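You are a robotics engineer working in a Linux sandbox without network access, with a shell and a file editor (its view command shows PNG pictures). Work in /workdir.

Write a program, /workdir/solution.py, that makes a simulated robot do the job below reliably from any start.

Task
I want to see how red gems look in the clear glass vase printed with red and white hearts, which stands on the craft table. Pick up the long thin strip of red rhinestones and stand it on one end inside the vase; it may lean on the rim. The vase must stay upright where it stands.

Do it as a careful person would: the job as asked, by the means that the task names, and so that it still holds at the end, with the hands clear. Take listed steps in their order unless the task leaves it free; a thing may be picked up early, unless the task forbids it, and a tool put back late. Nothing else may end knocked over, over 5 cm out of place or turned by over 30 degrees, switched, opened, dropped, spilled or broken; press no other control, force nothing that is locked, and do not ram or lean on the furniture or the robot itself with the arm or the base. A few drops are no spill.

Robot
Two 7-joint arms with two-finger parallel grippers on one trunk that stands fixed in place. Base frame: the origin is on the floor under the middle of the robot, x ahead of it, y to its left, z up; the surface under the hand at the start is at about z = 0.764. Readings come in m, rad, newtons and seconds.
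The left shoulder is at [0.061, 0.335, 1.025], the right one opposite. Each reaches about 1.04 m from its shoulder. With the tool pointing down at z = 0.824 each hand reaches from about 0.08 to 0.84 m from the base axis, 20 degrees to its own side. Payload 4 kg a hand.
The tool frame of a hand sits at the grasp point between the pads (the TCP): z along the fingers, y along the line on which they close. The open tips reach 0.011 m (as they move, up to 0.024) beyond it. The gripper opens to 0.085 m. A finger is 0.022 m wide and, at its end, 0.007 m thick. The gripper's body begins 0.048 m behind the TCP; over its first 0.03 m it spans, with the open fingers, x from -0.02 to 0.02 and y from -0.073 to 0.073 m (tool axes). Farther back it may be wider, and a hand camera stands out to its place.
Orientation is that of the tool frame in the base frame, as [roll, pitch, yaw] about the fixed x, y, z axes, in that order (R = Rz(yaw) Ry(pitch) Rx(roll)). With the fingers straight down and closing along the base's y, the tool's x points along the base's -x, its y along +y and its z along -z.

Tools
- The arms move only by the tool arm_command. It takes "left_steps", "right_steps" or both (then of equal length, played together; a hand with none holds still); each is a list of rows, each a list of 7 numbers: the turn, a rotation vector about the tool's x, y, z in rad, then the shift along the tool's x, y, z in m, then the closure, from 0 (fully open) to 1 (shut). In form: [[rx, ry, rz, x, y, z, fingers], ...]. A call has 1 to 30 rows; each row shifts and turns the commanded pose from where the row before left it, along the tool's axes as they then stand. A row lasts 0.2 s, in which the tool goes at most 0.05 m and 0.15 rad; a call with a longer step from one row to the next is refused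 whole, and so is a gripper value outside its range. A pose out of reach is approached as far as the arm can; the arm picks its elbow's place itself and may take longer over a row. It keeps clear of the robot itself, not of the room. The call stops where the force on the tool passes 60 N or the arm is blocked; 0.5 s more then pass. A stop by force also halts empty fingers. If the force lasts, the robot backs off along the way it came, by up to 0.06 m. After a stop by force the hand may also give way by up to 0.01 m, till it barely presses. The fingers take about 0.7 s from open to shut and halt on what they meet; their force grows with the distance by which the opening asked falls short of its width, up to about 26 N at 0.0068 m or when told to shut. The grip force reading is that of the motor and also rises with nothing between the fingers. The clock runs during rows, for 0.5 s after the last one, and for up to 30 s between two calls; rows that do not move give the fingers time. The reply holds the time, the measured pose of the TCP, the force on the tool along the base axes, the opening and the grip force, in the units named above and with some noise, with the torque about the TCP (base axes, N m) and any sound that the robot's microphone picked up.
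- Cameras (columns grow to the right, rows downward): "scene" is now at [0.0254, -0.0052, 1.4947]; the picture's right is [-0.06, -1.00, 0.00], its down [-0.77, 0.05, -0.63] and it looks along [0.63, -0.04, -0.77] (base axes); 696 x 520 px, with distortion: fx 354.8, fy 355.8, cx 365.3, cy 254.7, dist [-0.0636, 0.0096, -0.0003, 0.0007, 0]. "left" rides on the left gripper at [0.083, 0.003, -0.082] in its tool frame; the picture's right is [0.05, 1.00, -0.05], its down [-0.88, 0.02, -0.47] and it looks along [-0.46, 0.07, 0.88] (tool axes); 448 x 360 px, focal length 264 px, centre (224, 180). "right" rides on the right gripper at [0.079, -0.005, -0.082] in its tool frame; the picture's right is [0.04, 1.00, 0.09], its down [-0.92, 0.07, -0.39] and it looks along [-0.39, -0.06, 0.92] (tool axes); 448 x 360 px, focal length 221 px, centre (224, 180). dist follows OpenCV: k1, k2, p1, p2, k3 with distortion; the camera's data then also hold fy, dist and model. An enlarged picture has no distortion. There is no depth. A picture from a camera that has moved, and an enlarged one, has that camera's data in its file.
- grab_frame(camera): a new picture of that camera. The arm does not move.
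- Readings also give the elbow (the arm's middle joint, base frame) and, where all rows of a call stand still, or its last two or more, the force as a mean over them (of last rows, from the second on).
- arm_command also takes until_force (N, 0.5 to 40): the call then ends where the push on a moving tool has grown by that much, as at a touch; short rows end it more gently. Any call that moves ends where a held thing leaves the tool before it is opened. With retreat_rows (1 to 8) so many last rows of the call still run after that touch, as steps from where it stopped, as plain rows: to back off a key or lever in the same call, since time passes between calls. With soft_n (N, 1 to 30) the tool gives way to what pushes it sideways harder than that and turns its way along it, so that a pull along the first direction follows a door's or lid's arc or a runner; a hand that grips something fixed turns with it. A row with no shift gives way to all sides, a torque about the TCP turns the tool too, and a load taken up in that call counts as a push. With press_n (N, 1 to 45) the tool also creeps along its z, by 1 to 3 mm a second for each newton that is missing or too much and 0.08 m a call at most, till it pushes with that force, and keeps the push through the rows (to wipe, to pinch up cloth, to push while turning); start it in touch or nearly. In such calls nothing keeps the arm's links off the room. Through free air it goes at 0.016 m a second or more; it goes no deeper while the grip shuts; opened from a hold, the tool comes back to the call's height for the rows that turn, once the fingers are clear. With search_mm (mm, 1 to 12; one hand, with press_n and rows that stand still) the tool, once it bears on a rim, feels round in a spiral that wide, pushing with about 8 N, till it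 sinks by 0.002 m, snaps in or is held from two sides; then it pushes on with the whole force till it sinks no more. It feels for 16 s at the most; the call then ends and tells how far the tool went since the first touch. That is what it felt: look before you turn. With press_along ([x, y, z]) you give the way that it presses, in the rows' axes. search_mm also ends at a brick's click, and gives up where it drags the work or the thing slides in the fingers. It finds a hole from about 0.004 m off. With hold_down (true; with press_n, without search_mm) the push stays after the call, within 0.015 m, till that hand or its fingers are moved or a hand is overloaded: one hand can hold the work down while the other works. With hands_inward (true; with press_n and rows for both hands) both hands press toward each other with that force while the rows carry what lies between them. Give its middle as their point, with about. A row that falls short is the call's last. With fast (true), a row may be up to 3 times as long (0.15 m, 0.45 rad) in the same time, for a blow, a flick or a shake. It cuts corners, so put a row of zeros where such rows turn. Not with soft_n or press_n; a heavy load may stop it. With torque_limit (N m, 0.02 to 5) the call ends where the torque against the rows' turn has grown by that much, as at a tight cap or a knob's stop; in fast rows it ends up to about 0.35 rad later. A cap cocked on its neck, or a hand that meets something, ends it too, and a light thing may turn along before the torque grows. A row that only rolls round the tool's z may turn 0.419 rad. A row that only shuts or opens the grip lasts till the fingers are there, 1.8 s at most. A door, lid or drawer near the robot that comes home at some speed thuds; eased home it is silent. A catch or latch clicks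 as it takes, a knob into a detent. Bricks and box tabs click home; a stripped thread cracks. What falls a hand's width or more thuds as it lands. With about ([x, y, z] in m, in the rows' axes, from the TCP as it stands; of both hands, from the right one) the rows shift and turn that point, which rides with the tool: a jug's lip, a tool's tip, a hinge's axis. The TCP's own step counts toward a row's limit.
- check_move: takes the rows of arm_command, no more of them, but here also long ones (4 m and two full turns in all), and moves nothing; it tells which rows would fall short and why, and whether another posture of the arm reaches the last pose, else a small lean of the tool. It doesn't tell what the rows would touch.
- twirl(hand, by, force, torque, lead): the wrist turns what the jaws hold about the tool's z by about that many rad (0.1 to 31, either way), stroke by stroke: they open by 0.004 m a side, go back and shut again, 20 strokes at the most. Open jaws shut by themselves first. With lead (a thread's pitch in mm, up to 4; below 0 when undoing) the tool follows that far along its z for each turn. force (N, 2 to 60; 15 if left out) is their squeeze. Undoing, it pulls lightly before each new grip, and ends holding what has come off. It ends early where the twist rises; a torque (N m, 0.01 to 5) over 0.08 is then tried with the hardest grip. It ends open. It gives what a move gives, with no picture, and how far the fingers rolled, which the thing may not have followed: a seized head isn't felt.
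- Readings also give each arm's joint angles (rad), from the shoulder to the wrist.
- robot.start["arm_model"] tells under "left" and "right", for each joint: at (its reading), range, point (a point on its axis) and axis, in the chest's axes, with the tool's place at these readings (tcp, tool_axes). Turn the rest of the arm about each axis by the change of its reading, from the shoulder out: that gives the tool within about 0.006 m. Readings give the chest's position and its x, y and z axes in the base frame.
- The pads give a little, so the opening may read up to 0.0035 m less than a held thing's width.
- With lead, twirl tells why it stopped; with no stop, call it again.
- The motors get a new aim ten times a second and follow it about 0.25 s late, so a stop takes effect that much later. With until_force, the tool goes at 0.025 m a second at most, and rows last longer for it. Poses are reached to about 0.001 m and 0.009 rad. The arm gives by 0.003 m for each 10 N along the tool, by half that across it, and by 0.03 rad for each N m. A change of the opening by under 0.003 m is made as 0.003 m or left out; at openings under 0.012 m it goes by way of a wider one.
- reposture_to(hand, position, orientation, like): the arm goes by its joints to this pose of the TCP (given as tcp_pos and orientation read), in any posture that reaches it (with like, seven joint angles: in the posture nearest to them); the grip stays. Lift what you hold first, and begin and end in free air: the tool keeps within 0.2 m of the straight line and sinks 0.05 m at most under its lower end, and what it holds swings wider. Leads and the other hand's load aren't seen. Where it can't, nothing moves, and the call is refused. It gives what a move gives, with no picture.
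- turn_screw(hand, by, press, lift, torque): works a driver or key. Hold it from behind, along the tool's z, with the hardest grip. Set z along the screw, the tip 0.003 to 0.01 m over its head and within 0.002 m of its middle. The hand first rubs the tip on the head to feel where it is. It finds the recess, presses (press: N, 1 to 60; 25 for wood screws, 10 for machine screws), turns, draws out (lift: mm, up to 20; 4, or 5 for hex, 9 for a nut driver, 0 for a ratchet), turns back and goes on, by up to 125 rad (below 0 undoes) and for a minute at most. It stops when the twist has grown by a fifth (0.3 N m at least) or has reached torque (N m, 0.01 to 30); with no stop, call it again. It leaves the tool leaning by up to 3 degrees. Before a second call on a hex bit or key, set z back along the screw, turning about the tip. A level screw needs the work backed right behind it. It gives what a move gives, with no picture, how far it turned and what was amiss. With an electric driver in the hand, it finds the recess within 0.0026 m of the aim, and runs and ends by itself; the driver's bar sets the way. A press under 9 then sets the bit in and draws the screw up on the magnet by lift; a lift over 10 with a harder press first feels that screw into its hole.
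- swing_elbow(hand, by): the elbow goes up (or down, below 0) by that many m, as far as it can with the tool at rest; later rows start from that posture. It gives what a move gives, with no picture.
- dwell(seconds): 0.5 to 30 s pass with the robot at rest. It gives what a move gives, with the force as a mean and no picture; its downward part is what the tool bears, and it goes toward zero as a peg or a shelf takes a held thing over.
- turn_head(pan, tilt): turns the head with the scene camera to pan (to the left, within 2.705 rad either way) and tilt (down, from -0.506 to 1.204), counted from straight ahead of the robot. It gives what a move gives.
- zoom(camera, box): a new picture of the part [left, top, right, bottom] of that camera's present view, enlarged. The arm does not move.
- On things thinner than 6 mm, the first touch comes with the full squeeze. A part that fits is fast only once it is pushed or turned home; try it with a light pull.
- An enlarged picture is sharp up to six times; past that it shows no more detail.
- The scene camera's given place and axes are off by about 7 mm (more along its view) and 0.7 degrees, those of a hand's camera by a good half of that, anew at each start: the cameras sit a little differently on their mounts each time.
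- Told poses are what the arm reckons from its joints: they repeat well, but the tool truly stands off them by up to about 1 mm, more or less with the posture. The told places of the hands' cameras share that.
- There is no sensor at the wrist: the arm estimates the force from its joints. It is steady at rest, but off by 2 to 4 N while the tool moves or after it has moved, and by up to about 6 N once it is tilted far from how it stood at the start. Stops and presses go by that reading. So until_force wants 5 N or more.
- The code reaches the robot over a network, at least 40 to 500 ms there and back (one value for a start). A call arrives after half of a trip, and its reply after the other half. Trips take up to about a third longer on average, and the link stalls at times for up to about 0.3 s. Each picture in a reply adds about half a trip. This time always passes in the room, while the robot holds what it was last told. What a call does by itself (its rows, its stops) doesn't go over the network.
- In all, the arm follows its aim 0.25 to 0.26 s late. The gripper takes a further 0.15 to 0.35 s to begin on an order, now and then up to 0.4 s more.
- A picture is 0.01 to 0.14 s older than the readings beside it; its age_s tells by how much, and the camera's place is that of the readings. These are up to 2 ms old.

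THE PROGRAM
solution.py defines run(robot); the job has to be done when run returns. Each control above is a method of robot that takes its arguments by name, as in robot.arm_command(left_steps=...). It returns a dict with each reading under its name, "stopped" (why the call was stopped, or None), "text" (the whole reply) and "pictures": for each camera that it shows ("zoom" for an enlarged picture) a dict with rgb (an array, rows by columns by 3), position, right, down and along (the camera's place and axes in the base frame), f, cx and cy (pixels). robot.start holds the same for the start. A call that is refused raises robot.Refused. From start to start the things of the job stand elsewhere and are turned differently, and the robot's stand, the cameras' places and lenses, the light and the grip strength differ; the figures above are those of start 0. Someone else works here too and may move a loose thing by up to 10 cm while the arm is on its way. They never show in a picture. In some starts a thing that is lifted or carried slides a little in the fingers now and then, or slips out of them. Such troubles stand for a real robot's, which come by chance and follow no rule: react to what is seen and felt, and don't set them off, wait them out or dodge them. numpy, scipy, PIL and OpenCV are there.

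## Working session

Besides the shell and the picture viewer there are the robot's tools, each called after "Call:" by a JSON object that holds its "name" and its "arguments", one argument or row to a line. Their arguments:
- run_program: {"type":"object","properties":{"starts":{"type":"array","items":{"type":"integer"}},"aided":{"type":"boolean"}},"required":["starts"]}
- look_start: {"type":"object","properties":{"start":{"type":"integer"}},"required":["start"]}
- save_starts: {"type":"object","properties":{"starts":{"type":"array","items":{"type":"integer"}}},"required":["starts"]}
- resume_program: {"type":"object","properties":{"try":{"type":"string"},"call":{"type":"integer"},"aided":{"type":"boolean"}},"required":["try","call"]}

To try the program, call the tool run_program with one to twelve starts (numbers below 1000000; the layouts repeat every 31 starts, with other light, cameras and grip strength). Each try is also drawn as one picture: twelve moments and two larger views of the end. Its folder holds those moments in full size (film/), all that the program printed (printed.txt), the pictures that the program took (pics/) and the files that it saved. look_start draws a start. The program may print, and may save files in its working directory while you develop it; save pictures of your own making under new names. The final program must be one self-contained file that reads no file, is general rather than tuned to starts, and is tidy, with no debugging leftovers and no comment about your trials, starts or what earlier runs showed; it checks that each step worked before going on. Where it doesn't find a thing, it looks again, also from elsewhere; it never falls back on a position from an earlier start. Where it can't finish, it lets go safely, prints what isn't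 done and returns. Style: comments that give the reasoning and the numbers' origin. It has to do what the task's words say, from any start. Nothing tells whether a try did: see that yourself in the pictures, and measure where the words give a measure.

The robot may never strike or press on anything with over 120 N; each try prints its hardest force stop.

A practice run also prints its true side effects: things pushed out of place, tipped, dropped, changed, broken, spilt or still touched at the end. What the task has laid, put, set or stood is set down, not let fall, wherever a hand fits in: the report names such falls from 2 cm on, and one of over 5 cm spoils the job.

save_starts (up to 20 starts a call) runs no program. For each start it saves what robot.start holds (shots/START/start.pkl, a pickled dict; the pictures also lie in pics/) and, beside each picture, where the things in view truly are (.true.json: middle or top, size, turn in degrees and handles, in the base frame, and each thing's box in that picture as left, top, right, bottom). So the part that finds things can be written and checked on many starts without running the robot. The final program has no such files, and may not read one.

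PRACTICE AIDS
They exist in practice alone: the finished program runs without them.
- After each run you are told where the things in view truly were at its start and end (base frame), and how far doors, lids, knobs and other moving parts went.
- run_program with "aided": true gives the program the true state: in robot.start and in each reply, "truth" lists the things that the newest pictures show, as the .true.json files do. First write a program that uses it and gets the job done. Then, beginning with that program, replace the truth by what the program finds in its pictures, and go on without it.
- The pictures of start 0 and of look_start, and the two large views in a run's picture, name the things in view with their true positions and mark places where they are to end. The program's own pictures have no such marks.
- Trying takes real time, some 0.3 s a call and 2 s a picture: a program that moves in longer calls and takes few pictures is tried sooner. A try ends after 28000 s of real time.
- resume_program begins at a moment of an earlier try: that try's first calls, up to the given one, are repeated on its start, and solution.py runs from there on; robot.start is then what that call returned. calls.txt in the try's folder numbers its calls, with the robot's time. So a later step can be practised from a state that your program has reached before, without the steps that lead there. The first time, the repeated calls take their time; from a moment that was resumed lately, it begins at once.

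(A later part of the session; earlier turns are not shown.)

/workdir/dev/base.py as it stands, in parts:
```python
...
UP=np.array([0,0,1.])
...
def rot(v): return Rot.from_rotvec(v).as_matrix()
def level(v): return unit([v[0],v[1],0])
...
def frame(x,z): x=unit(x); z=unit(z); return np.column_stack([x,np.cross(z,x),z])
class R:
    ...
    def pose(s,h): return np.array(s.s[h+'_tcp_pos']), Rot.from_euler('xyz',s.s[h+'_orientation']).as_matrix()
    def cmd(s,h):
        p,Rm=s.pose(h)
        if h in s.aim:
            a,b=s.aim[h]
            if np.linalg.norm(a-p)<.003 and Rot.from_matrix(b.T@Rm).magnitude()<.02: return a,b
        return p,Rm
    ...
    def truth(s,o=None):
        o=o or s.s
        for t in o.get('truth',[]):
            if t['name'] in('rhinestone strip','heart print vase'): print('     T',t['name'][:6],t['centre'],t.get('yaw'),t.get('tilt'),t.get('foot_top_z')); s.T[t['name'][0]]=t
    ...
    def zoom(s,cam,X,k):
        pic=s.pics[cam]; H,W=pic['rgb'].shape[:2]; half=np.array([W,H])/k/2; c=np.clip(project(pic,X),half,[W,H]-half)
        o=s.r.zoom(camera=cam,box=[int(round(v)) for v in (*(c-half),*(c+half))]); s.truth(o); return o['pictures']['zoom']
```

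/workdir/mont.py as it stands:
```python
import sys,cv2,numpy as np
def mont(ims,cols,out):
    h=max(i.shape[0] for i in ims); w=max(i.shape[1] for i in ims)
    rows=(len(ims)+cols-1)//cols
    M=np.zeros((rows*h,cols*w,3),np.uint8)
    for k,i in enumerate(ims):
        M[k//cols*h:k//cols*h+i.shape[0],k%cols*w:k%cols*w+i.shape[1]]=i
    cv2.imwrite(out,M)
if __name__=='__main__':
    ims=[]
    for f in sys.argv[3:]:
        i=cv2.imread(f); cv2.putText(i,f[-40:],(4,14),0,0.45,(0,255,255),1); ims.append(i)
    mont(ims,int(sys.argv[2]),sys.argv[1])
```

Call:
{"name": "resume_program", "arguments": {
  "try": "003_start0",
  "call": 26,
  "aided": true
}}

```text
start 0: the program ran to its end; ended at 79 s after 10 calls; force stops 0; side effects: none; picture: runs/004_start0/film.png
truly, at the start (base frame, m): rhinestone strip middle [0.625, -0.15, 0.765], turned 174.0 degrees; heart print vase middle [0.938, 0.012, 0.837], turned -169.0 degrees; string art plaque middle [0.702, -0.39, 0.917], turned 174.0 degrees
truly, at the end (base frame, m): rhinestone strip middle [0.956, 0.03, 0.89], turned 43.0 degrees; heart print vase middle [0.938, 0.012, 0.837], turned -169.0 degrees; gem bowl middle [0.88, 0.198, 0.803], turned -65.0 degrees; teaspoon middle [0.712, 0.235, 0.771], turned 16.0 degrees; white paper sheet middle [0.782, 0.4, 0.764], its own corners [[0.638, 0.502, 0.764], [0.647, 0.287, 0.764], [0.926, 0.299, 0.764], [0.916, 0.514, 0.764]], 100% lying open; LED tea light middle [1.06, 0.129, 0.781], turned -138.0 degrees; jar lid middle [1.13, 0.161, 0.83], turned -106.0 degrees; white paper strip middle [0.698, 0.056, 0.764], its own corners [[0.647, 0.198, 0.764], [0.625, -0.076, 0.764], [0.75, -0.086, 0.764], [0.772, 0.188, 0.764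]], 100% lying open; paint dish middle [0.982, 0.346, 0.777], turned -138.0 degrees; pearl bead jar middle [1.13, 0.161, 0.799], turned -106.0 degrees; love sign middle [1.176, -0.067, 0.77], turned -86.0 degrees; nozzle cap middle [1.072, -0.299, 0.873], turned -96.0 degrees; LED tea light middle [1.074, 0.264, 0.781], turned -46.0 degrees; glue bottle middle [1.072, -0.299, 0.815], turned -96.0 degrees; paint brush middle [0.796, -0.281, 0.768], turned -13.0 degrees; large wooden heart middle [1.032, 0.435, 0.767], turned -82.0 degrees
truly, parts that move: butterfly box flap turns from 0 (shut) to 95 (open) degrees: -0 at the start, -0 to -0 on the way, -0 at the end; butterfly box lid turns from 0 (shut) to 115 (open) degrees: -0 at the start, -0 to -0 on the way, -0 at the end
['stopped', 'text', 'time', 'left_tcp_pos', 'left_orientation', 'left_contact_force', 'left_moment', 'left_grip_width', 'left_grasp_force', 'left_joint angles', 'left_elbow', 'right_tcp_pos', 'right_orientation', 'right_contact_force', 'right_moment', 'right_grip_width', 'right_grasp_force', 'right_joint angles', 'right_elbow', "right joints allow a turn about the tool's z of", 'chest position', 'chest axes', 'head pan, tilt', 'truth', 'pictures', 'arm_model']
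     T rhines [0.937, 0.01, 0.934] -147.0 90 [0.804, 1.064]
     T heart  [0.938, 0.012, 0.837] -169.0 0 [0.764, 0.909]
     T rhines [0.937, 0.01, 0.934] -74.0 90 [0.804, 1.064]
     T heart  [0.938, 0.012, 0.837] -169.0 0 [0.764, 0.909]
     T rhines [0.937, 0.01, 0.935] -156.0 90 [0.805, 1.065]
     T heart  [0.938, 0.012, 0.837] -169.0 0 [0.764, 0.909]
     T rhines [0.937, 0.01, 0.935] -157.0 90 [0.805, 1.065]
     T heart  [0.938, 0.012, 0.837] -169.0 0 [0.764, 0.909]
in hand [-0.099   0.0001  0.023 ]
 62.1 None [0.9155, 0.0016, 1.034] F [1.6, 3.0, -2.0] w 0.0 18.6 q [0.087, 1.15, -0.616, 1.192, 0.007, -0.688, 0.552] e [0.442, -0.303, 1.1999] []
     T rhines [0.956, 0.03, 0.89] 43.0 119 [0.776, 1.003]
     T heart  [0.938, 0.012, 0.837] -169.0 0 [0.764, 0.909]
     T rhines [0.956, 0.03, 0.89] 43.0 119 [0.776, 1.003]
     T heart  [0.938, 0.012, 0.837] -169.0 0 [0.764, 0.909]
in hand [-0.144  -0.0118  0.0481]
 78.4 None [0.9155, 0.0017, 1.0341] F [1.6, 3.1, -1.9] w 0.0 19.1 q [0.087, 1.15, -0.616, 1.192, 0.007, -0.688, 0.552] e [0.442, -0.303, 1.1999] []
     T rhines [0.956, 0.03, 0.89] 43.0 119 [0.776, 1.003]
     T heart  [0.938, 0.012, 0.837] -169.0 0 [0.764, 0.909]
     T rhines [0.956, 0.03, 0.89] 43.0 119 [0.776, 1.003]
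     T heart  [0.938, 0.012, 0.837] -169.0 0 [0.764, 0.909]
in hand [-0.1441 -0.0117  0.048 ]
```

```bash
cd /workdir; ls runs/004_start0/pics/*.png; python3 - <<'E'
import glob,cv2
from mont import mont
fs=sorted(glob.glob('/workdir/runs/004_start0/pics/*zoom.png'))[:2]
ims=[cv2.imread(f) for f in fs]
for f in ['runs/003_start0/pics/017_right.png','runs/003_start0/pics/021_right.png','runs/003_start0/pics/024_right.png']+sorted(glob.glob('/workdir/runs/004_start0/pics/*right.png'))[-1:]:
    ims.append(cv2.resize(cv2.imread(f)[175:265,180:292],None,fx=4,fy=4,interpolation=cv2.INTER_CUBIC))
mont(ims,3,'pics/m0.png')
E
```

```text
runs/004_start0/pics/035_right.png
runs/004_start0/pics/036_left.png
runs/004_start0/pics/037_zoom.png
runs/004_start0/pics/038_zoom.png
runs/004_start0/pics/041_zoom.png
runs/004_start0/pics/042_zoom.png
runs/004_start0/pics/045_zoom.png
runs/004_start0/pics/046_zoom.png
```

View /workdir/pics/m0.png

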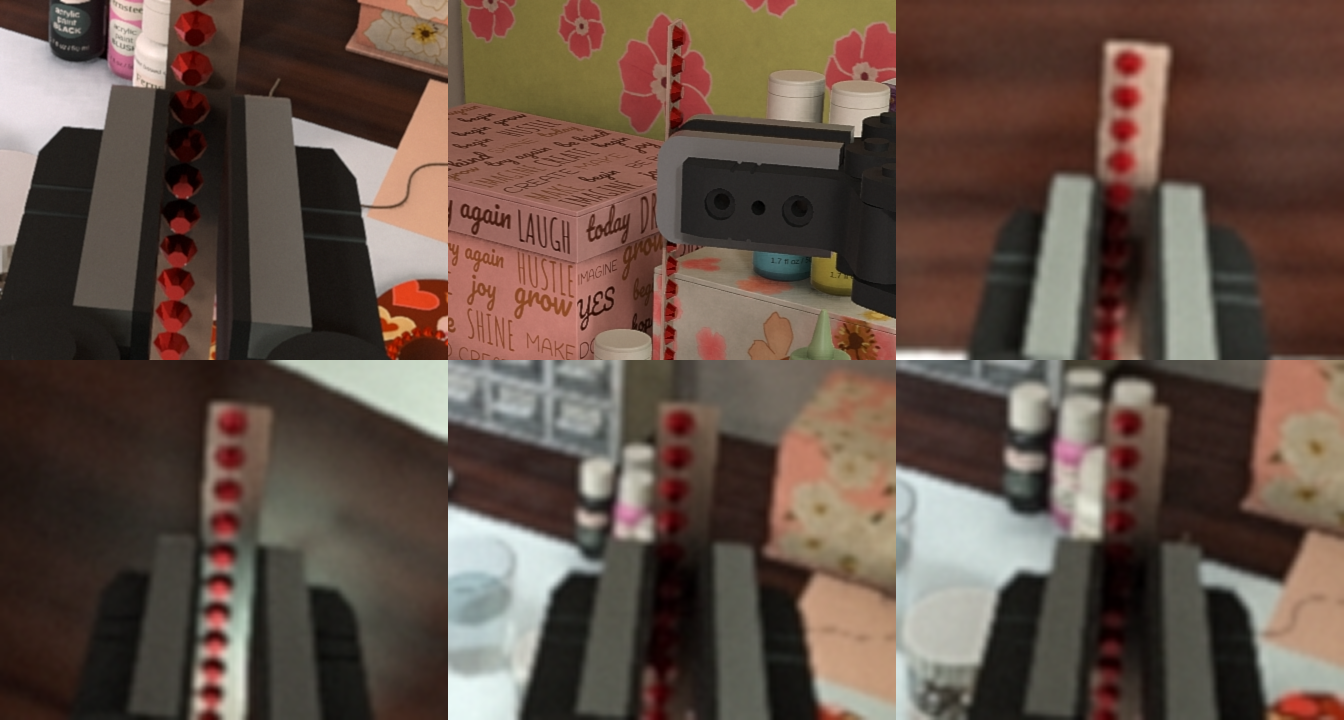

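```bash
cd /workdir; cat > dev/t.py <<'E'
def run(robot):
    r=R(robot); r.truth(); T=r.T; r.show=lambda *a:None
    import io,contextlib
    def quiet(f,*a,**k):
        with contextlib.redirect_stdout(io.StringIO()): return f(*a,**k)
    z0=T['r']['foot_top_z'][0]
    def strip():
        st=T['r']; c=np.array(st['centre']); a=np.radians(st['yaw']); d=np.array([np.cos(a),np.sin(a),0]); d*=np.sign(d[0]); return c,d
    for w,deep in ((0,0),(.007,0),(.0076,0),(0,.003)):
        for hgt in(.06,.04):
            quiet(r.grab,'right'); c,d=strip(); g=c-d*.1; Rg=frame(-d,-UP); r.g['right']=1-.024/.085
            quiet(r.move,'right',g+UP*hgt,Rg)
        quiet(r.move,'right',g+UP*.005,Rg,step=.002,until_force=6)
        p,A=r.cmd('right')
        if deep: quiet(r.move,'right',p-UP*deep)
        quiet(r.grip,'right',w); print('== ask',w,'deep',deep,'z',p[2]-z0,r.s['right_tcp_pos'][2]-z0,r.s['right_contact_force'],r.s['right_grip_width'],r.s['right_grasp_force']); t0=r.s['time']
        quiet(r.move,'right',p+UP*.012,step=.005)
        for i in range(9):
            quiet(r.grab,'right'); print('  t %.0f'%(r.s['time']-t0),r.s['right_grip_width'],r.s['right_grasp_force'],T['r']['tilt'],np.array(T['r']['foot_top_z'])-r.s['right_tcp_pos'][2])
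            if T['r']['centre'][2]<z0+.004: break
            r.s=robot.dwell(seconds=4+i)
        quiet(r.move,'right',p,step=.005); quiet(r.grip,'right',.024); quiet(r.move,'right',p+UP*.05)
E
cat dev/base.py dev/t.py > solution.py
```

```text
(no output)
```

Call:
{"name": "resume_program", "arguments": {
  "try": "003_start0",
  "call": 7,
  "aided": true
}}

```text
start 0: the program ran to its end; ended at 394 s after 113 calls; force stops 0; side effects: none; picture: runs/005_start0/film.png
truly, at the start (base frame, m): rhinestone strip middle [0.625, -0.15, 0.765], turned 174.0 degrees; heart print vase middle [0.938, 0.012, 0.837], turned -169.0 degrees; string art plaque middle [0.702, -0.39, 0.917], turned 174.0 degrees
truly, at the end (base frame, m): rhinestone strip middle [0.623, -0.152, 0.765], turned 174.0 degrees; heart print vase middle [0.938, 0.012, 0.837], turned -169.0 degrees; gem bowl middle [0.88, 0.198, 0.803], turned -65.0 degrees; teaspoon middle [0.712, 0.235, 0.771], turned 16.0 degrees; white paper strip middle [0.698, 0.056, 0.764], its own corners [[0.647, 0.198, 0.764], [0.625, -0.076, 0.764], [0.75, -0.086, 0.764], [0.772, 0.188, 0.764]], 100% lying open; butterfly box flap middle [0.726, -0.345, 0.82], turned to -0.0 degrees (shut 0.0, open 95.0); white paper sheet middle [0.782, 0.4, 0.764], its own corners [[0.638, 0.502, 0.764], [0.647, 0.287, 0.764], [0.926, 0.299, 0.764], [0.916, 0.514, 0.764]], 100% lying open; paint brush middle [0.796, -0.281, 0.768], turned -13.0 degrees; string art plaque middle [0.702, -0.39, 0.917], turned 174.0 degrees; paint dish middle [0.982, 0.346, 0.777], turned -138.0 degrees; butterfly box lid middle [0.728, -0.419, 0.849], turned to -0.0 degrees (shut 0.0, open 115.0); butterfly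 box middle [0.728, -0.417, 0.806], turned -178.0 degrees; LED tea light middle [1.074, 0.264, 0.781], turned -46.0 degrees; LED tea light middle [1.06, 0.129, 0.781], turned -138.0 degrees; jar lid middle [1.13, 0.161, 0.83], turned -106.0 degrees; large wooden heart middle [1.032, 0.435, 0.767], turned -82.0 degrees
truly, parts that move: butterfly box flap turns from 0 (shut) to 95 (open) degrees: -0 at the start, -0 to -0 on the way, -0 at the end; butterfly box lid turns from 0 (shut) to 115 (open) degrees: -0 at the start, -0 to -0 on the way, -0 at the end
     T rhines [0.625, -0.15, 0.765] 174.0 0 [0.764, 0.766]
     T heart  [0.938, 0.012, 0.837] -169.0 0 [0.764, 0.909]
== ask 0 deep 0 z 0.023699999999999943 0.02400000000000002 [0.0, 2.7, 3.1] 0.008 25.1
  t 1 0.008 25.8 0 [-0.024 -0.021]
  t 6 0.008 25.8 0 [-0.0238 -0.0218]
  t 12 0.008 26.1 0 [-0.0238 -0.0218]
  t 19 0.008 25.8 0 [-0.0238 -0.0218]
  t 27 0.008 26.1 0 [-0.0238 -0.0218]
  t 37 0.008 26.1 0 [-0.0238 -0.0218]
  t 47 0.008 25.8 0 [-0.0238 -0.0218]
  t 58 0.008 25.2 0 [-0.0238 -0.0218]
  t 70 0.008 25.8 0 [-0.0238 -0.0218]
== ask 0.007 deep 0 z 0.023699999999999943 0.02400000000000002 [0.6, 0.3, 1.6] 0.008 3.8
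  t 1 0.008 4.4 0 [-0.0241 -0.0211]
  t 6 0.008 4.5 0 [-0.0241 -0.0211]
  t 12 0.008 4.1 0 [-0.0241 -0.0211]
  t 20 0.008 3.9 0 [-0.0241 -0.0211]
  t 28 0.008 4.0 0 [-0.0241 -0.0211]
  t 36 0.008 4.3 0 [-0.0241 -0.0211]
  t 47 0.008 3.6 0 [-0.0241 -0.0211]
  t 58 0.008 4.5 0 [-0.0241 -0.0211]
  t 70 0.008 4.0 0 [-0.0241 -0.0211]
== ask 0.0076 deep 0 z 0.023599999999999954 0.023900000000000032 [-1.4, 2.2, -0.3] 0.008 0.7
  t 1 0.008 0.4 0 [-0.0251 -0.0221]
  t 6 0.008 0.9 0 [-0.0246 -0.0216]
  t 12 0.008 0.4 0 [-0.0246 -0.0216]
  t 19 0.008 1.1 0 [-0.0246 -0.0216]
  t 27 0.008 0.5 0 [-0.0246 -0.0216]
  t 36 0.008 0.7 0 [-0.0246 -0.0216]
  t 46 0.008 0.6 0 [-0.0246 -0.0216]
  t 58 0.008 0.8 0 [-0.0246 -0.0216]
  t 70 0.008 0.2 0 [-0.0246 -0.0216]
== ask 0 deep 0.003 z 0.023499999999999965 0.02400000000000002 [-0.9, 1.3, 5.3] 0.008 25.5
  t 1 0.008 26.1 0 [-0.0242 -0.0212]
  t 6 0.008 25.4 0 [-0.0239 -0.0209]
  t 12 0.008 25.5 0 [-0.0239 -0.0209]
  t 19 0.008 25.9 0 [-0.0239 -0.0209]
  t 28 0.008 25.3 0 [-0.0239 -0.0209]
  t 36 0.008 26.0 0 [-0.0239 -0.0209]
  t 46 0.008 26.3 0 [-0.0239 -0.0209]
  t 58 0.008 25.2 0 [-0.0239 -0.0209]
  t 70 0.008 25.8 0 [-0.0239 -0.0209]
```

```bash
cd /workdir; cat runs/005_start0/printed.txt | head -20
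```

```text
     T rhines [0.625, -0.15, 0.765] 174.0 0 [0.764, 0.766]
     T heart  [0.938, 0.012, 0.837] -169.0 0 [0.764, 0.909]
== ask 0 deep 0 z 0.023699999999999943 0.02400000000000002 [0.0, 2.7, 3.1] 0.008 25.1
  t 1 0.008 25.8 0 [-0.024 -0.021]
  t 6 0.008 25.8 0 [-0.0238 -0.0218]
  t 12 0.008 26.1 0 [-0.0238 -0.0218]
  t 19 0.008 25.8 0 [-0.0238 -0.0218]
  t 27 0.008 26.1 0 [-0.0238 -0.0218]
  t 37 0.008 26.1 0 [-0.0238 -0.0218]
  t 47 0.008 25.8 0 [-0.0238 -0.0218]
  t 58 0.008 25.2 0 [-0.0238 -0.0218]
  t 70 0.008 25.8 0 [-0.0238 -0.0218]
== ask 0.007 deep 0 z 0.023699999999999943 0.02400000000000002 [0.6, 0.3, 1.6] 0.008 3.8
  t 1 0.008 4.4 0 [-0.0241 -0.0211]
  t 6 0.008 4.5 0 [-0.0241 -0.0211]
  t 12 0.008 4.1 0 [-0.0241 -0.0211]
  t 20 0.008 3.9 0 [-0.0241 -0.0211]
  t 28 0.008 4.0 0 [-0.0241 -0.0211]
  t 36 0.008 4.3 0 [-0.0241 -0.0211]
  t 47 0.008 3.6 0 [-0.0241 -0.0211]
```

```bash
cd /workdir; cat > dev/t.py <<'E'
def run(robot):
    r=R(robot); r.truth(); T=r.T; r.show=lambda *a:None
    import io,contextlib
    def quiet(f,*a,**k):
        with contextlib.redirect_stdout(io.StringIO()): return f(*a,**k)
    for i in range(12):
        quiet(r.grab,'right'); print('  t %.0f'%(r.s['time']),r.s['right_grip_width'],r.s['right_grasp_force'],T['r']['tilt'],np.array(T['r']['foot_top_z'])-r.s['right_tcp_pos'][2])
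        if r.s['right_grip_width']<.001: break
        r.s=robot.dwell(seconds=2.5)
E
cat dev/base.py dev/t.py > solution.py
```

```text
(no output)
```

Call:
{"name": "resume_program", "arguments": {
  "try": "003_start0",
  "call": 13,
  "aided": true
}}

```text
start 0: the program ran to its end; ended at 55 s after 17 calls; force stops 0; side effects: none; picture: runs/006_start0/film.png
truly, at the start (base frame, m): rhinestone strip middle [0.625, -0.15, 0.765], turned 174.0 degrees; heart print vase middle [0.938, 0.012, 0.837], turned -169.0 degrees; string art plaque middle [0.702, -0.39, 0.917], turned 174.0 degrees
truly, at the end (base frame, m): rhinestone strip middle [0.627, -0.144, 0.765], turned 178.0 degrees; heart print vase middle [0.938, 0.012, 0.837], turned -169.0 degrees; gem bowl middle [0.88, 0.198, 0.803], turned -65.0 degrees; teaspoon middle [0.712, 0.235, 0.771], turned 16.0 degrees; white paper strip middle [0.698, 0.056, 0.764], its own corners [[0.647, 0.198, 0.764], [0.625, -0.076, 0.764], [0.75, -0.086, 0.764], [0.772, 0.188, 0.764]], 100% lying open; butterfly box flap middle [0.726, -0.345, 0.82], turned to -0.0 degrees (shut 0.0, open 95.0); white paper sheet middle [0.782, 0.4, 0.764], its own corners [[0.638, 0.502, 0.764], [0.647, 0.287, 0.764], [0.926, 0.299, 0.764], [0.916, 0.514, 0.764]], 100% lying open; string art plaque middle [0.702, -0.39, 0.917], turned 174.0 degrees; paint brush middle [0.796, -0.281, 0.768], turned -13.0 degrees; paint dish middle [0.982, 0.346, 0.777], turned -138.0 degrees; butterfly box lid middle [0.728, -0.419, 0.849], turned to -0.0 degrees (shut 0.0, open 115.0); butterfly box middle [0.728, -0.417, 0.806], turned -178.0 degrees; LED tea light middle [1.074, 0.264, 0.781], turned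 -46.0 degrees; LED tea light middle [1.06, 0.129, 0.781], turned -138.0 degrees; jar lid middle [1.13, 0.161, 0.83], turned -106.0 degrees; large wooden heart middle [1.032, 0.435, 0.767], turned -82.0 degrees
truly, parts that move: butterfly box flap turns from 0 (shut) to 95 (open) degrees: -0 at the start, -0 to -0 on the way, -0 at the end; butterfly box lid turns from 0 (shut) to 115 (open) degrees: -0 at the start, -0 to -0 on the way, -0 at the end
     T rhines [0.624, -0.15, 0.825] 174.0 1 [0.824, 0.826]
     T heart  [0.938, 0.012, 0.837] -169.0 0 [0.764, 0.909]
  t 26 0.008 25.8 1 [-0.0248 -0.0218]
  t 30 0.008 25.9 1 [-0.0244 -0.0214]
  t 33 0.008 25.4 1 [-0.0244 -0.0214]
  t 37 0.008 25.9 1 [-0.0244 -0.0214]
  t 40 0.008 25.9 1 [-0.0244 -0.0214]
  t 44 0.008 25.7 1 [-0.0244 -0.0214]
  t 47 0.008 25.8 2 [-0.0244 -0.0214]
  t 51 0.008 26.2 2 [-0.0244 -0.0214]
  t 54 0.0 19.2 180 [-0.0834 -0.0814]
```

```bash
cd /workdir; cat > dev/t.py <<'E'
def run(robot):
    r=R(robot); T=r.T; r.show=lambda *a:None
    import io,contextlib
    def quiet(f,*a,**k):
        with contextlib.redirect_stdout(io.StringIO()): return f(*a,**k)
    quiet(r.truth)
    z0=T['r']['foot_top_z'][0]
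    def strip():
        st=T['r']; c=np.array(st['centre']); a=np.radians(st['yaw']); d=np.array([np.cos(a),np.sin(a),0]); d*=np.sign(d[0]); return c,d
    out=open('log.txt','w')
    c,d=strip(); g=c-d*.1; Rg=frame(-d,-UP); sh=np.array([.06,-.335,0])
    hv=sh+level(g-sh)*.45; hv[2]=z0+.33
    quiet(r.move,'left',np.array([.42,.25,1.15]))
    quiet(r.repose,'right',hv,Rg,'high')
    for w,deep in ((.0065,0),(0,0),(.0065,.002),(0,.002),(.0065,0),(0,0)):
        for hgt in(.1,.05,.04):
            c,d=strip(); g=c-d*.1; Rg=frame(-d,-UP); r.g['right']=1-.024/.085
            quiet(r.move,'right',g+UP*hgt,Rg)
            if hgt>.045: quiet(r.grab,'right')
        g=g+np.random.randn(3)*[0,.0015,0]; Rg=Rg@rot([0,0,np.random.randn()*.015])
        quiet(r.move,'right',g+UP*.035,Rg)
        quiet(r.move,'right',g+UP*.005,Rg,step=.002,until_force=6)
        p,A=r.cmd('right')
        if deep: quiet(r.move,'right',p-UP*deep)
        quiet(r.grip,'right',w); print('== ask',w,'deep',deep,'z %.4f %.4f'%(p[2]-z0,r.s['right_tcp_pos'][2]-z0),r.s['right_contact_force'][2],r.s['right_orientation'][:2],r.s['right_grasp_force'],end=' | ',file=out); t0=r.s['time']
        quiet(r.move,'right',p+UP*.06,step=.015)
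        for i in range(4):
            if i==1:
                quiet(r.move,'right',p+UP*.08+[-.05,.05,0],A@rot([0,0,.5*np.sign(r.s['right_joint angles'][6])]),step=.025); quiet(r.move,'right',p+UP*.06,A,step=.025)
            quiet(r.grab,'right'); a,B=r.pose('right'); print('t%.0f'%(r.s['time']-t0),r.s['right_grip_width'],T['r']['tilt'],np.round(1000*B.T@(np.array(T['r']['centre'])-a),1)[[0,2]],end='; ',file=out)
            if r.s['right_grip_width']<.0072 or i==3: break
            r.s=robot.dwell(seconds=[2,20,30][i])
        print(file=out)
        quiet(r.move,'right',p+UP*.001,step=.01); quiet(r.grip,'right',.024); quiet(r.move,'right',p+UP*.1); quiet(r.grab,'right')
    out.close()
E
cat dev/base.py dev/t.py > solution.py
```

```text
(no output)
```

Call:
{"name": "run_program", "arguments": {
  "starts": [0,1,4,5],
  "aided": true
}}

```text
start 0: the program ran to its end; ended at 453 s after 136 calls; force stops 0; side effects: none; picture: runs/007_start0/film.png
truly, at the start (base frame, m): rhinestone strip middle [0.625, -0.15, 0.765], turned 174.0 degrees; heart print vase middle [0.938, 0.012, 0.837], turned -169.0 degrees; string art plaque middle [0.702, -0.39, 0.917], turned 174.0 degrees
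truly, at the end (base frame, m): rhinestone strip middle [0.541, -0.13, 0.765], turned 175.0 degrees; heart print vase middle [0.938, 0.012, 0.837], turned -169.0 degrees; white paper strip middle [0.698, 0.056, 0.764], its own corners [[0.647, 0.198, 0.764], [0.625, -0.076, 0.764], [0.75, -0.086, 0.764], [0.772, 0.188, 0.764]], 100% lying open; butterfly box flap middle [0.726, -0.345, 0.82], turned to -0.0 degrees (shut 0.0, open 95.0); string art plaque middle [0.702, -0.39, 0.917], turned 174.0 degrees; paint brush middle [0.796, -0.281, 0.768], turned -13.0 degrees; butterfly box lid middle [0.728, -0.419, 0.849], turned to -0.0 degrees (shut 0.0, open 115.0); butterfly box middle [0.728, -0.417, 0.806], turned -178.0 degrees
truly, parts that move: butterfly box flap turns from 0 (shut) to 95 (open) degrees: -0 at the start, -0 to -0 on the way, -0 at the end; butterfly box lid turns from 0 (shut) to 115 (open) degrees: -0 at the start, -0 to -0 on the way, -0 at the end

start 1: the program ran to its end; ended at 270 s after 120 calls; force stops 0; side effects: none; picture: runs/007_start1/film.png
truly, at the start (base frame, m): rhinestone strip middle [0.66, -0.097, 0.77], turned 179.0 degrees; heart print vase middle [0.844, -0.055, 0.842], turned -84.0 degrees; white paper strip middle [0.698, 0.124, 0.769], its own corners [[0.64, 0.264, 0.769], [0.631, -0.011, 0.769], [0.756, -0.015, 0.769], [0.765, 0.26, 0.769]], 100% lying open
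truly, at the end (base frame, m): rhinestone strip middle [0.633, -0.081, 0.77], turned 161.0 degrees; heart print vase middle [0.844, -0.055, 0.842], turned -84.0 degrees; white paper strip middle [0.698, 0.124, 0.769], its own corners [[0.64, 0.264, 0.769], [0.631, -0.011, 0.769], [0.756, -0.015, 0.769], [0.765, 0.26, 0.769]], 100% lying open; butterfly box flap middle [0.763, -0.29, 0.825], turned to -0.0 degrees (shut 0.0, open 95.0); string art plaque middle [0.74, -0.334, 0.929], turned 175.0 degrees; butterfly box lid middle [0.766, -0.364, 0.855], turned to -0.0 degrees (shut 0.0, open 115.0); paint brush middle [0.87, -0.225, 0.773], turned -9.0 degrees; butterfly box middle [0.766, -0.363, 0.811], turned -178.0 degrees; teaspoon middle [0.726, 0.323, 0.776], turned 1.0 degrees
truly, parts that move: easel strut turns from 0 (shut) to 45 (open) degrees: 45.2 at the start, 45.2 to 45.2 on the way, 45.2 at the end; butterfly box flap turns from 0 (shut) to 95 (open) degrees: -0 at the start, -0 to -0 on the way, -0 at the end; butterfly box lid turns from 0 (shut) to 115 (open) degrees: -0 at the start, -0 to -0 on the way, -0 at the end

start 4: the program ran to its end; ended at 242 s after 108 calls; force stops 0; side effects: none; picture: runs/007_start4/film.png
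truly, at the start (base frame, m): rhinestone strip middle [0.651, -0.095, 0.762], turned 29.0 degrees; heart print vase middle [0.894, 0.127, 0.833], turned 174.0 degrees; string art plaque middle [0.779, -0.279, 0.918], turned 180.0 degrees
truly, at the end (base frame, m): rhinestone strip middle [0.556, -0.008, 0.762], turned 62.0 degrees; heart print vase middle [0.894, 0.127, 0.833], turned 174.0 degrees; paint brush middle [0.8, -0.144, 0.765], turned -20.0 degrees; butterfly box flap middle [0.798, -0.232, 0.816], turned to -0.0 degrees (shut 0.0, open 95.0); string art plaque middle [0.779, -0.279, 0.918], turned 180.0 degrees; white paper strip middle [0.68, 0.159, 0.761], its own corners [[0.615, 0.295, 0.761], [0.621, 0.02, 0.761], [0.746, 0.023, 0.761], [0.74, 0.298, 0.761]], 100% lying open; butterfly box lid middle [0.807, -0.306, 0.846], turned to -0.0 degrees (shut 0.0, open 115.0); butterfly box middle [0.807, -0.304, 0.802], turned -173.0 degrees
truly, parts that move: butterfly box flap turns from 0 (shut) to 95 (open) degrees: -0 at the start, -0 to -0 on the way, -0 at the end; butterfly box lid turns from 0 (shut) to 115 (open) degrees: -0 at the start, -0 to -0 on the way, -0 at the end

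start 5: the program ran to its end; ended at 212 s after 108 calls; force stops 1, the hardest at 69 N; side effects: none; picture: runs/007_start5/film.png
truly, at the start (base frame, m): rhinestone strip middle [0.619, -0.143, 0.754], turned 12.0 degrees; heart print vase middle [0.96, -0.072, 0.826], turned -37.0 degrees; string art plaque middle [0.663, -0.403, 0.907], turned 172.0 degrees; easel strut middle [0.658, -0.439, 0.884], turned to 45.2 degrees (shut 0.0, open 45.0); butterfly box flap middle [0.689, -0.359, 0.809], turned to -0.0 degrees (shut 0.0, open 95.0); butterfly box lid middle [0.688, -0.433, 0.839], turned to -0.0 degrees (shut 0.0, open 115.0)
truly, at the end (base frame, m): 
truly, parts that move: easel strut turns from 0 (shut) to 45 (open) degrees: 45.2 at the start, 45.2 to 45.2 on the way, 45.2 at the end; butterfly box flap turns from 0 (shut) to 95 (open) degrees: -0 at the start, -0 to -0 on the way, -0 at the end; butterfly box lid turns from 0 (shut) to 115 (open) degrees: -0 at the start, -0 to -0 on the way, -0 at the end
```

```bash
cd /workdir; tail -n 10 runs/007_*/log.txt
```

```text
==> runs/007_start0/log.txt <==
== ask 0.0065 deep 0 z 0.0235 0.0238 -0.2 [3.14, 0.0] 19.4 | t2 0.008 0 [-71.9  23.4]; t8 0.008 0 [-71.5  23.1]; t29 0.008 0 [-71.9  22.4]; t60 0.008 0 [-71.9  22.4]; 
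== ask 0 deep 0 z 0.0238 0.0242 0.5 [3.14, 0.0] 25.9 | t2 0.008 0 [-100.3   23.1]; t8 0.008 0 [-100.4   22.6]; t29 0.008 0 [-99.5  22.8]; t60 0.008 0 [-99.4  22.8]; 
== ask 0.0065 deep 0.002 z 0.0239 0.0239 2.5 [3.14, 0.0] 19.5 | t2 0.008 0 [-99.   23.2]; t8 0.008 0 [-99.4  22.3]; t29 0.008 0 [-99.4  22.4]; t60 0.008 0 [-99.4  22.4]; 
== ask 0 deep 0.002 z 0.0234 0.0239 5.3 [3.142, 0.0] 26.1 | t2 0.008 0 [-100.1   23.1]; t8 0.008 0 [-100.    22.7]; t29 0.008 0 [-100.   23.]; t60 0.008 0 [-100.   23.]; 
== ask 0.0065 deep 0 z 0.0235 0.0238 -0.7 [-3.141, 0.0] 19.9 | t2 0.008 0 [-99.6  23.1]; t8 0.008 0 [-100.1   22.5]; t29 0.008 0 [-100.2   22.9]; t60 0.008 0 [-100.2   22.9]; 
== ask 0 deep 0 z 0.0237 0.0240 0.9 [-3.141, 0.0] 26.3 | t2 0.008 0 [-100.2   22.3]; t8 0.008 0 [-99.1  22.9]; t29 0.008 0 [-99.2  23.4]; t60 0.008 0 [-99.2  23.4]; 

==> runs/007_start1/log.txt <==
== ask 0.0065 deep 0 z 0.0244 0.0248 0.4 [-3.14, 0.0] 54.6 | t1 0.0079 0 [-100.4   23. ]; t7 0.0079 0 [-100.5   23.4]; t27 0.0079 0 [-100.1   23.5]; t58 0.0079 0 [-100.1   23.5]; 
== ask 0 deep 0 z 0.0243 0.0247 2.7 [3.14, 0.0] 74.5 | t1 0.0079 0 [-100.5   23.2]; t7 0.0079 0 [-101.1   23.5]; t27 0.0079 0 [-101.1   23.8]; t58 0.0079 0 [-101.1   23.8]; 
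== ask 0.0065 deep 0.002 z 0.0244 0.0245 6.2 [3.14, 0.003] 26.8 | t2 0.0079 0 [-99.1  23.8]; t7 0.0079 0 [-99.6  23.1]; t28 0.0079 0 [-99.1  23.2]; t58 0.0079 0 [-99.1  23.2]; 
== ask 0 deep 0.002 z 0.0243 0.0247 6.2 [3.14, 0.002] 74.7 | t2 0.0079 0 [-99.1  23.3]; t7 0.0 0 [-84.4  82.9]; 
== ask 0.0065 deep 0 z 0.0245 0.0248 0.4 [-3.142, -0.004] 53.5 | t2 0.0079 0 [-100.3   23.3]; t8 0.0059 0 [-86.9  80.8]; 
== ask 0 deep 0 z 0.0243 0.0248 2.6 [3.14, -0.003] 74.7 | t1 0.0 0 [-100.6   57.4]; 

==> runs/007_start4/log.txt <==
== ask 0.0065 deep 0 z 0.0237 0.0240 2.7 [3.14, -0.003] 62.6 | t2 0.0061 0 [-100.6   82.4]; 
== ask 0 deep 0 z 0.0235 0.0238 3.4 [3.14, 0.0] 93.4 | t2 0.0 0 [-98.6  82.3]; 
== ask 0.0065 deep 0.002 z 0.0237 0.0242 4.4 [3.138, 0.002] 35.7 | t2 0.0082 180 [-100.4   23.3]; t8 0.0065 180 [-67.7  82.3]; 
== ask 0 deep 0.002 z 0.0237 0.0240 4.9 [-3.14, 0.002] 23.0 | t2 0.0 180 [-98.7  74.6]; 
== ask 0.0065 deep 0 z 0.0235 0.0239 1.8 [-3.141, 0.002] 13.3 | t2 0.0082 180 [-99.   22.7]; t8 0.0082 180 [-99.2  23.2]; t28 0.0082 180 [-98.7  23.1]; t59 0.0082 180 [-98.7  23.1]; 
== ask 0 deep 0 z 0.0236 0.0240 3.2 [3.141, -0.002] 92.5 | t2 0.0082 180 [-99.7  22.4]; t8 0.0082 180 [-98.2  23.7]; t28 0.0082 180 [-99.8  22.6]; t60 0.0082 180 [-99.8  23.6]; 

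==> runs/007_start5/log.txt <==
== ask 0.0065 deep 0 z 0.0242 0.0246 1.2 [-3.141, 0.0] 34.8 | t2 0.008 0 [-100.    23.5]; t7 0.008 0 [-99.9  23.1]; t28 0.008 0 [-100.1   23.4]; t58 0.008 0 [-100.1   23.4]; 
== ask 0 deep 0 z 0.0241 0.0245 2.6 [3.134, 0.0] 48.5 | t1 0.0 0 [-101.3   81.8]; 
== ask 0.0065 deep 0.002 z 0.0242 0.0244 5.1 [-3.141, 0.004] 36.2 | t2 0.008 180 [-100.1   23.4]; t7 0.0068 180 [-100.4   23. ]; 
== ask 0 deep 0.002 z 0.0240 0.0244 5.8 [3.14, 0.0] 48.9 | t2 0.008 180 [-100.3   23.4]; t7 0.008 180 [-99.9  23.2]; t28 0.008 180 [-100.2   23.4]; t58 0.008 180 [-100.2   23.4]; 
== ask 0.0065 deep 0 z 0.0650 0.0646 1.6 [3.141, 0.002] 0.0 | t2 0.0064 180 [-99.2  65.4]; 
== ask 0 deep 0 z 0.0650 0.0643 0.6 [-3.14, 0.002] 39.5 | t2 0.0 180 [-99.8  65.5]; 
```

View /workdir/runs/007_start5/film.png

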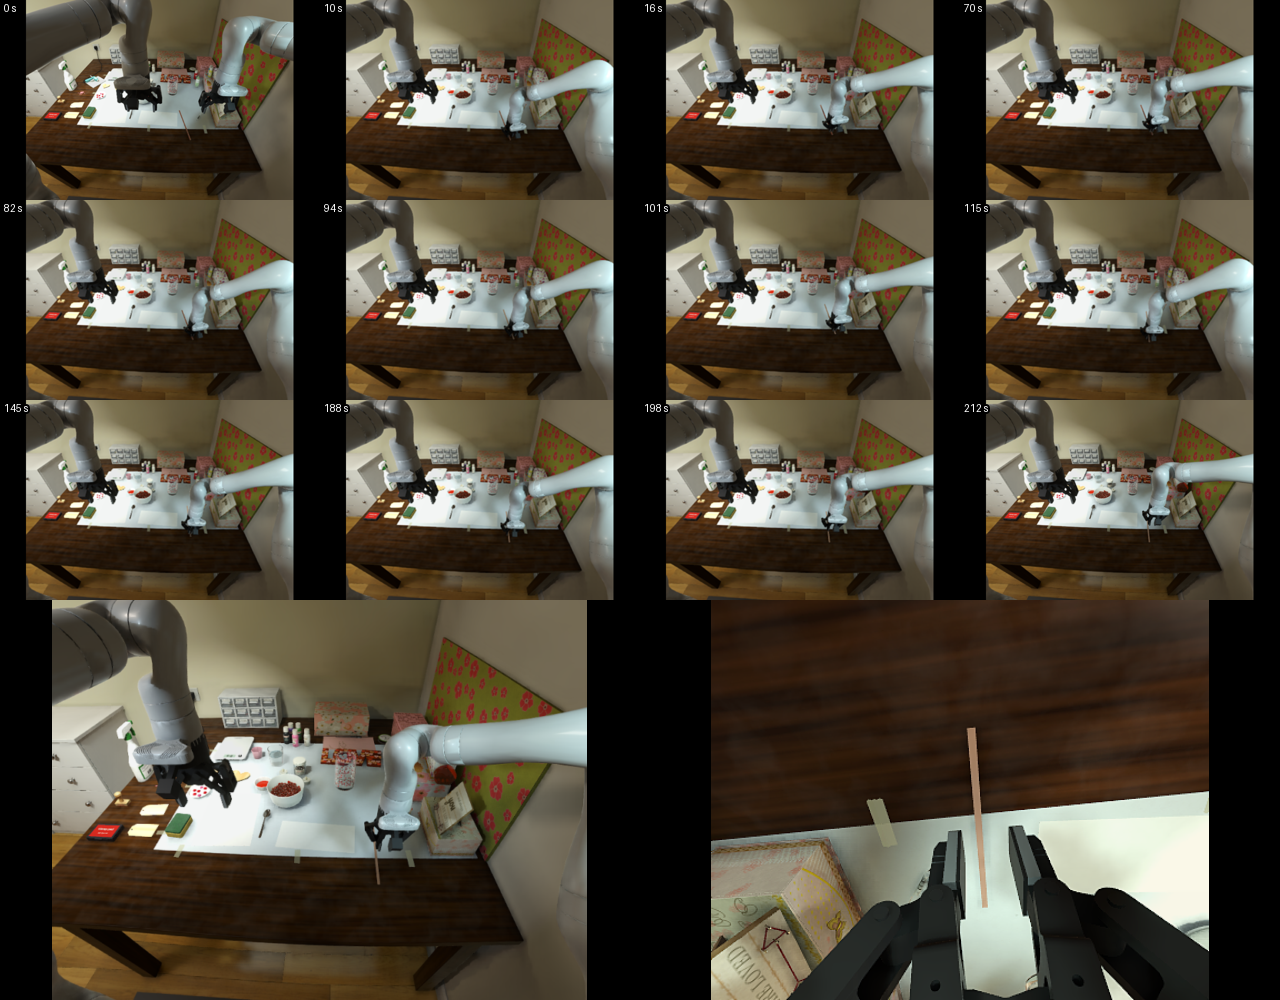

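```bash
cd /workdir; sed -n 48,75p runs/007_start5/calls.txt | tr '\n' ';'; head -c 600 runs/007_start5/printed.txt
```

```text
48 98.2 s arm_command;49 98.3 s grab_frame;50 100.9 s dwell;51 102.2 s arm_command;52 103.6 s arm_command;53 103.7 s grab_frame;54 105.5 s arm_command;55 106.9 s arm_command;56 108.2 s arm_command;57 108.3 s grab_frame;58 109.4 s arm_command;59 109.6 s grab_frame;60 110.7 s arm_command;61 110.8 s grab_frame;62 111.6 s arm_command;63 112.4 s arm_command;64 114.8 s arm_command;65 115.6 s arm_command;66 117.6 s arm_command;67 119.2 s arm_command;68 119.3 s grab_frame;69 121.9 s dwell;70 123.3 s arm_command;71 124.7 s arm_command;72 124.8 s grab_frame;73 145.4 s dwell;74 145.5 s grab_frame;75 176.1 s dwell;
```

```bash
cd /workdir; python3 - <<'E'
s=open('dev/t.py').read()
s=s.replace("((.0065,0),(0,0),(.0065,.002),(0,.002),(.0065,0),(0,0))","((.0074,0),(.0076,0),(.0072,0),(.0074,.002),(.0076,0.002),(.0074,0))")
s=s.replace("p+UP*.001,step=.01)","p+UP*.012,step=.02); quiet(r.move,'right',p,step=.002,until_force=6)")
s=s.replace("r.s['right_grip_width']<.0072 or","r.s['right_grip_width']<.007 or").replace("r.s['right_grip_width'],T","r.s['right_grip_width'],r.s['right_grasp_force'],T")
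open('dev/t.py','w').write(s)
E
cat dev/base.py dev/t.py > solution.py
```

```text
(no output)
```

Call:
{"name": "run_program", "arguments": {
  "starts": [1,4,7,13],
  "aided": true
}}

```text
start 1: the program ran to its end; ended at 441 s after 142 calls; force stops 0; side effects: none; picture: runs/008_start1/film.png
truly, at the start (base frame, m): rhinestone strip middle [0.66, -0.097, 0.77], turned 179.0 degrees; heart print vase middle [0.844, -0.055, 0.842], turned -84.0 degrees; white paper strip middle [0.698, 0.124, 0.769], its own corners [[0.64, 0.264, 0.769], [0.631, -0.011, 0.769], [0.756, -0.015, 0.769], [0.765, 0.26, 0.769]], 100% lying open
truly, at the end (base frame, m): rhinestone strip middle [0.658, -0.098, 0.77], turned 179.0 degrees; heart print vase middle [0.844, -0.055, 0.842], turned -84.0 degrees; white paper strip middle [0.698, 0.124, 0.769], its own corners [[0.64, 0.264, 0.769], [0.631, -0.011, 0.769], [0.756, -0.015, 0.769], [0.765, 0.26, 0.769]], 100% lying open; butterfly box flap middle [0.763, -0.29, 0.825], turned to -0.0 degrees (shut 0.0, open 95.0); string art plaque middle [0.74, -0.334, 0.929], turned 175.0 degrees; butterfly box lid middle [0.766, -0.364, 0.855], turned to -0.0 degrees (shut 0.0, open 115.0); paint brush middle [0.87, -0.225, 0.773], turned -9.0 degrees; butterfly box middle [0.766, -0.363, 0.811], turned -178.0 degrees
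truly, parts that move: easel strut turns from 0 (shut) to 45 (open) degrees: 45.2 at the start, 45.2 to 45.2 on the way, 45.2 at the end; butterfly box flap turns from 0 (shut) to 95 (open) degrees: -0 at the start, -0 to -0 on the way, -0 at the end; butterfly box lid turns from 0 (shut) to 115 (open) degrees: -0 at the start, -0 to -0 on the way, -0 at the end

start 4: the program ran to its end; ended at 415 s after 134 calls; force stops 0; side effects: none; picture: runs/008_start4/film.png
truly, at the start (base frame, m): rhinestone strip middle [0.651, -0.095, 0.762], turned 29.0 degrees; heart print vase middle [0.894, 0.127, 0.833], turned 174.0 degrees; string art plaque middle [0.779, -0.279, 0.918], turned 180.0 degrees
truly, at the end (base frame, m): rhinestone strip middle [0.64, -0.088, 0.762], turned 36.0 degrees; heart print vase middle [0.894, 0.127, 0.833], turned 174.0 degrees; string art plaque middle [0.779, -0.279, 0.918], turned 180.0 degrees; paint brush middle [0.8, -0.144, 0.765], turned -20.0 degrees; butterfly box lid middle [0.807, -0.306, 0.846], turned to -0.0 degrees (shut 0.0, open 115.0); butterfly box middle [0.807, -0.304, 0.802], turned -173.0 degrees; white paper strip middle [0.682, 0.159, 0.761], its own corners [[0.613, 0.293, 0.761], [0.626, 0.018, 0.761], [0.751, 0.024, 0.761], [0.738, 0.299, 0.761]], 100% lying open
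truly, parts that move: butterfly box flap turns from 0 (shut) to 95 (open) degrees: -0 at the start, -0 to -0 on the way, -0 at the end; butterfly box lid turns from 0 (shut) to 115 (open) degrees: -0 at the start, -0 to -0 on the way, -0 at the end

start 7: the program ran to its end; ended at 442 s after 142 calls; force stops 0; side effects: none; picture: runs/008_start7/film.png
truly, at the start (base frame, m): rhinestone strip middle [0.639, -0.202, 0.765], turned -13.0 degrees; heart print vase middle [0.956, -0.093, 0.837], turned 89.0 degrees; white paper strip middle [0.705, 0.028, 0.764], its own corners [[0.667, 0.174, 0.764], [0.62, -0.097, 0.764], [0.743, -0.118, 0.764], [0.79, 0.153, 0.764]], 100% lying open; string art plaque middle [0.705, -0.419, 0.925], turned 167.0 degrees
truly, at the end (base frame, m): rhinestone strip middle [0.636, -0.206, 0.765], turned -12.0 degrees; heart print vase middle [0.956, -0.093, 0.837], turned 89.0 degrees; paint brush middle [0.727, -0.345, 0.768], turned -2.0 degrees; butterfly box flap middle [0.734, -0.379, 0.82], turned to -0.0 degrees (shut 0.0, open 95.0); string art plaque middle [0.705, -0.419, 0.925], turned 167.0 degrees; white paper strip middle [0.705, 0.028, 0.764], its own corners [[0.667, 0.174, 0.764], [0.62, -0.097, 0.764], [0.743, -0.118, 0.764], [0.79, 0.153, 0.764]], 100% lying open; butterfly box lid middle [0.727, -0.452, 0.85], turned to -0.0 degrees (shut 0.0, open 115.0); butterfly box middle [0.727, -0.451, 0.806], turned 174.0 degrees
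truly, parts that move: butterfly box flap turns from 0 (shut) to 95 (open) degrees: -0 at the start, -0 to -0 on the way, -0 at the end; butterfly box lid turns from 0 (shut) to 115 (open) degrees: -0 at the start, -0 to -0 on the way, -0 at the end

start 13: the program ran to its end; ended at 462 s after 142 calls; force stops 0; side effects: none; picture: runs/008_start13/film.png
truly, at the start (base frame, m): rhinestone strip middle [0.637, -0.201, 0.77], turned 0.0 degrees; heart print vase middle [0.897, -0.015, 0.841], turned -144.0 degrees; white paper strip middle [0.683, 0.099, 0.769], its own corners [[0.621, 0.237, 0.769], [0.62, -0.038, 0.769], [0.745, -0.039, 0.769], [0.746, 0.236, 0.769]], 100% lying open
truly, at the end (base frame, m): rhinestone strip middle [0.636, -0.196, 0.77], turned 1.0 degrees; heart print vase middle [0.897, -0.015, 0.841], turned -144.0 degrees; string art plaque middle [0.751, -0.346, 0.927], turned 168.0 degrees; butterfly box flap middle [0.78, -0.304, 0.824], turned to -0.0 degrees (shut 0.0, open 95.0); paint brush middle [0.783, -0.243, 0.773], turned 12.0 degrees; butterfly box lid middle [0.773, -0.378, 0.854], turned to -0.0 degrees (shut 0.0, open 115.0); butterfly box middle [0.773, -0.377, 0.81], turned 175.0 degrees; white paper strip middle [0.683, 0.099, 0.769], its own corners [[0.621, 0.237, 0.769], [0.62, -0.038, 0.769], [0.745, -0.039, 0.769], [0.746, 0.236, 0.769]], 100% lying open; round bead case middle [0.936, -0.398, 0.908], turned -86.0 degrees
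truly, parts that move: easel strut turns from 0 (shut) to 45 (open) degrees: 45.2 at the start, 45.2 to 45.2 on the way, 45.2 at the end; butterfly box lid turns from 0 (shut) to 115 (open) degrees: -0 at the start, -0 to -0 on the way, -0 at the end; butterfly box flap turns from 0 (shut) to 95 (open) degrees: -0 at the start, -0 to -0 on the way, -0 at the end
```

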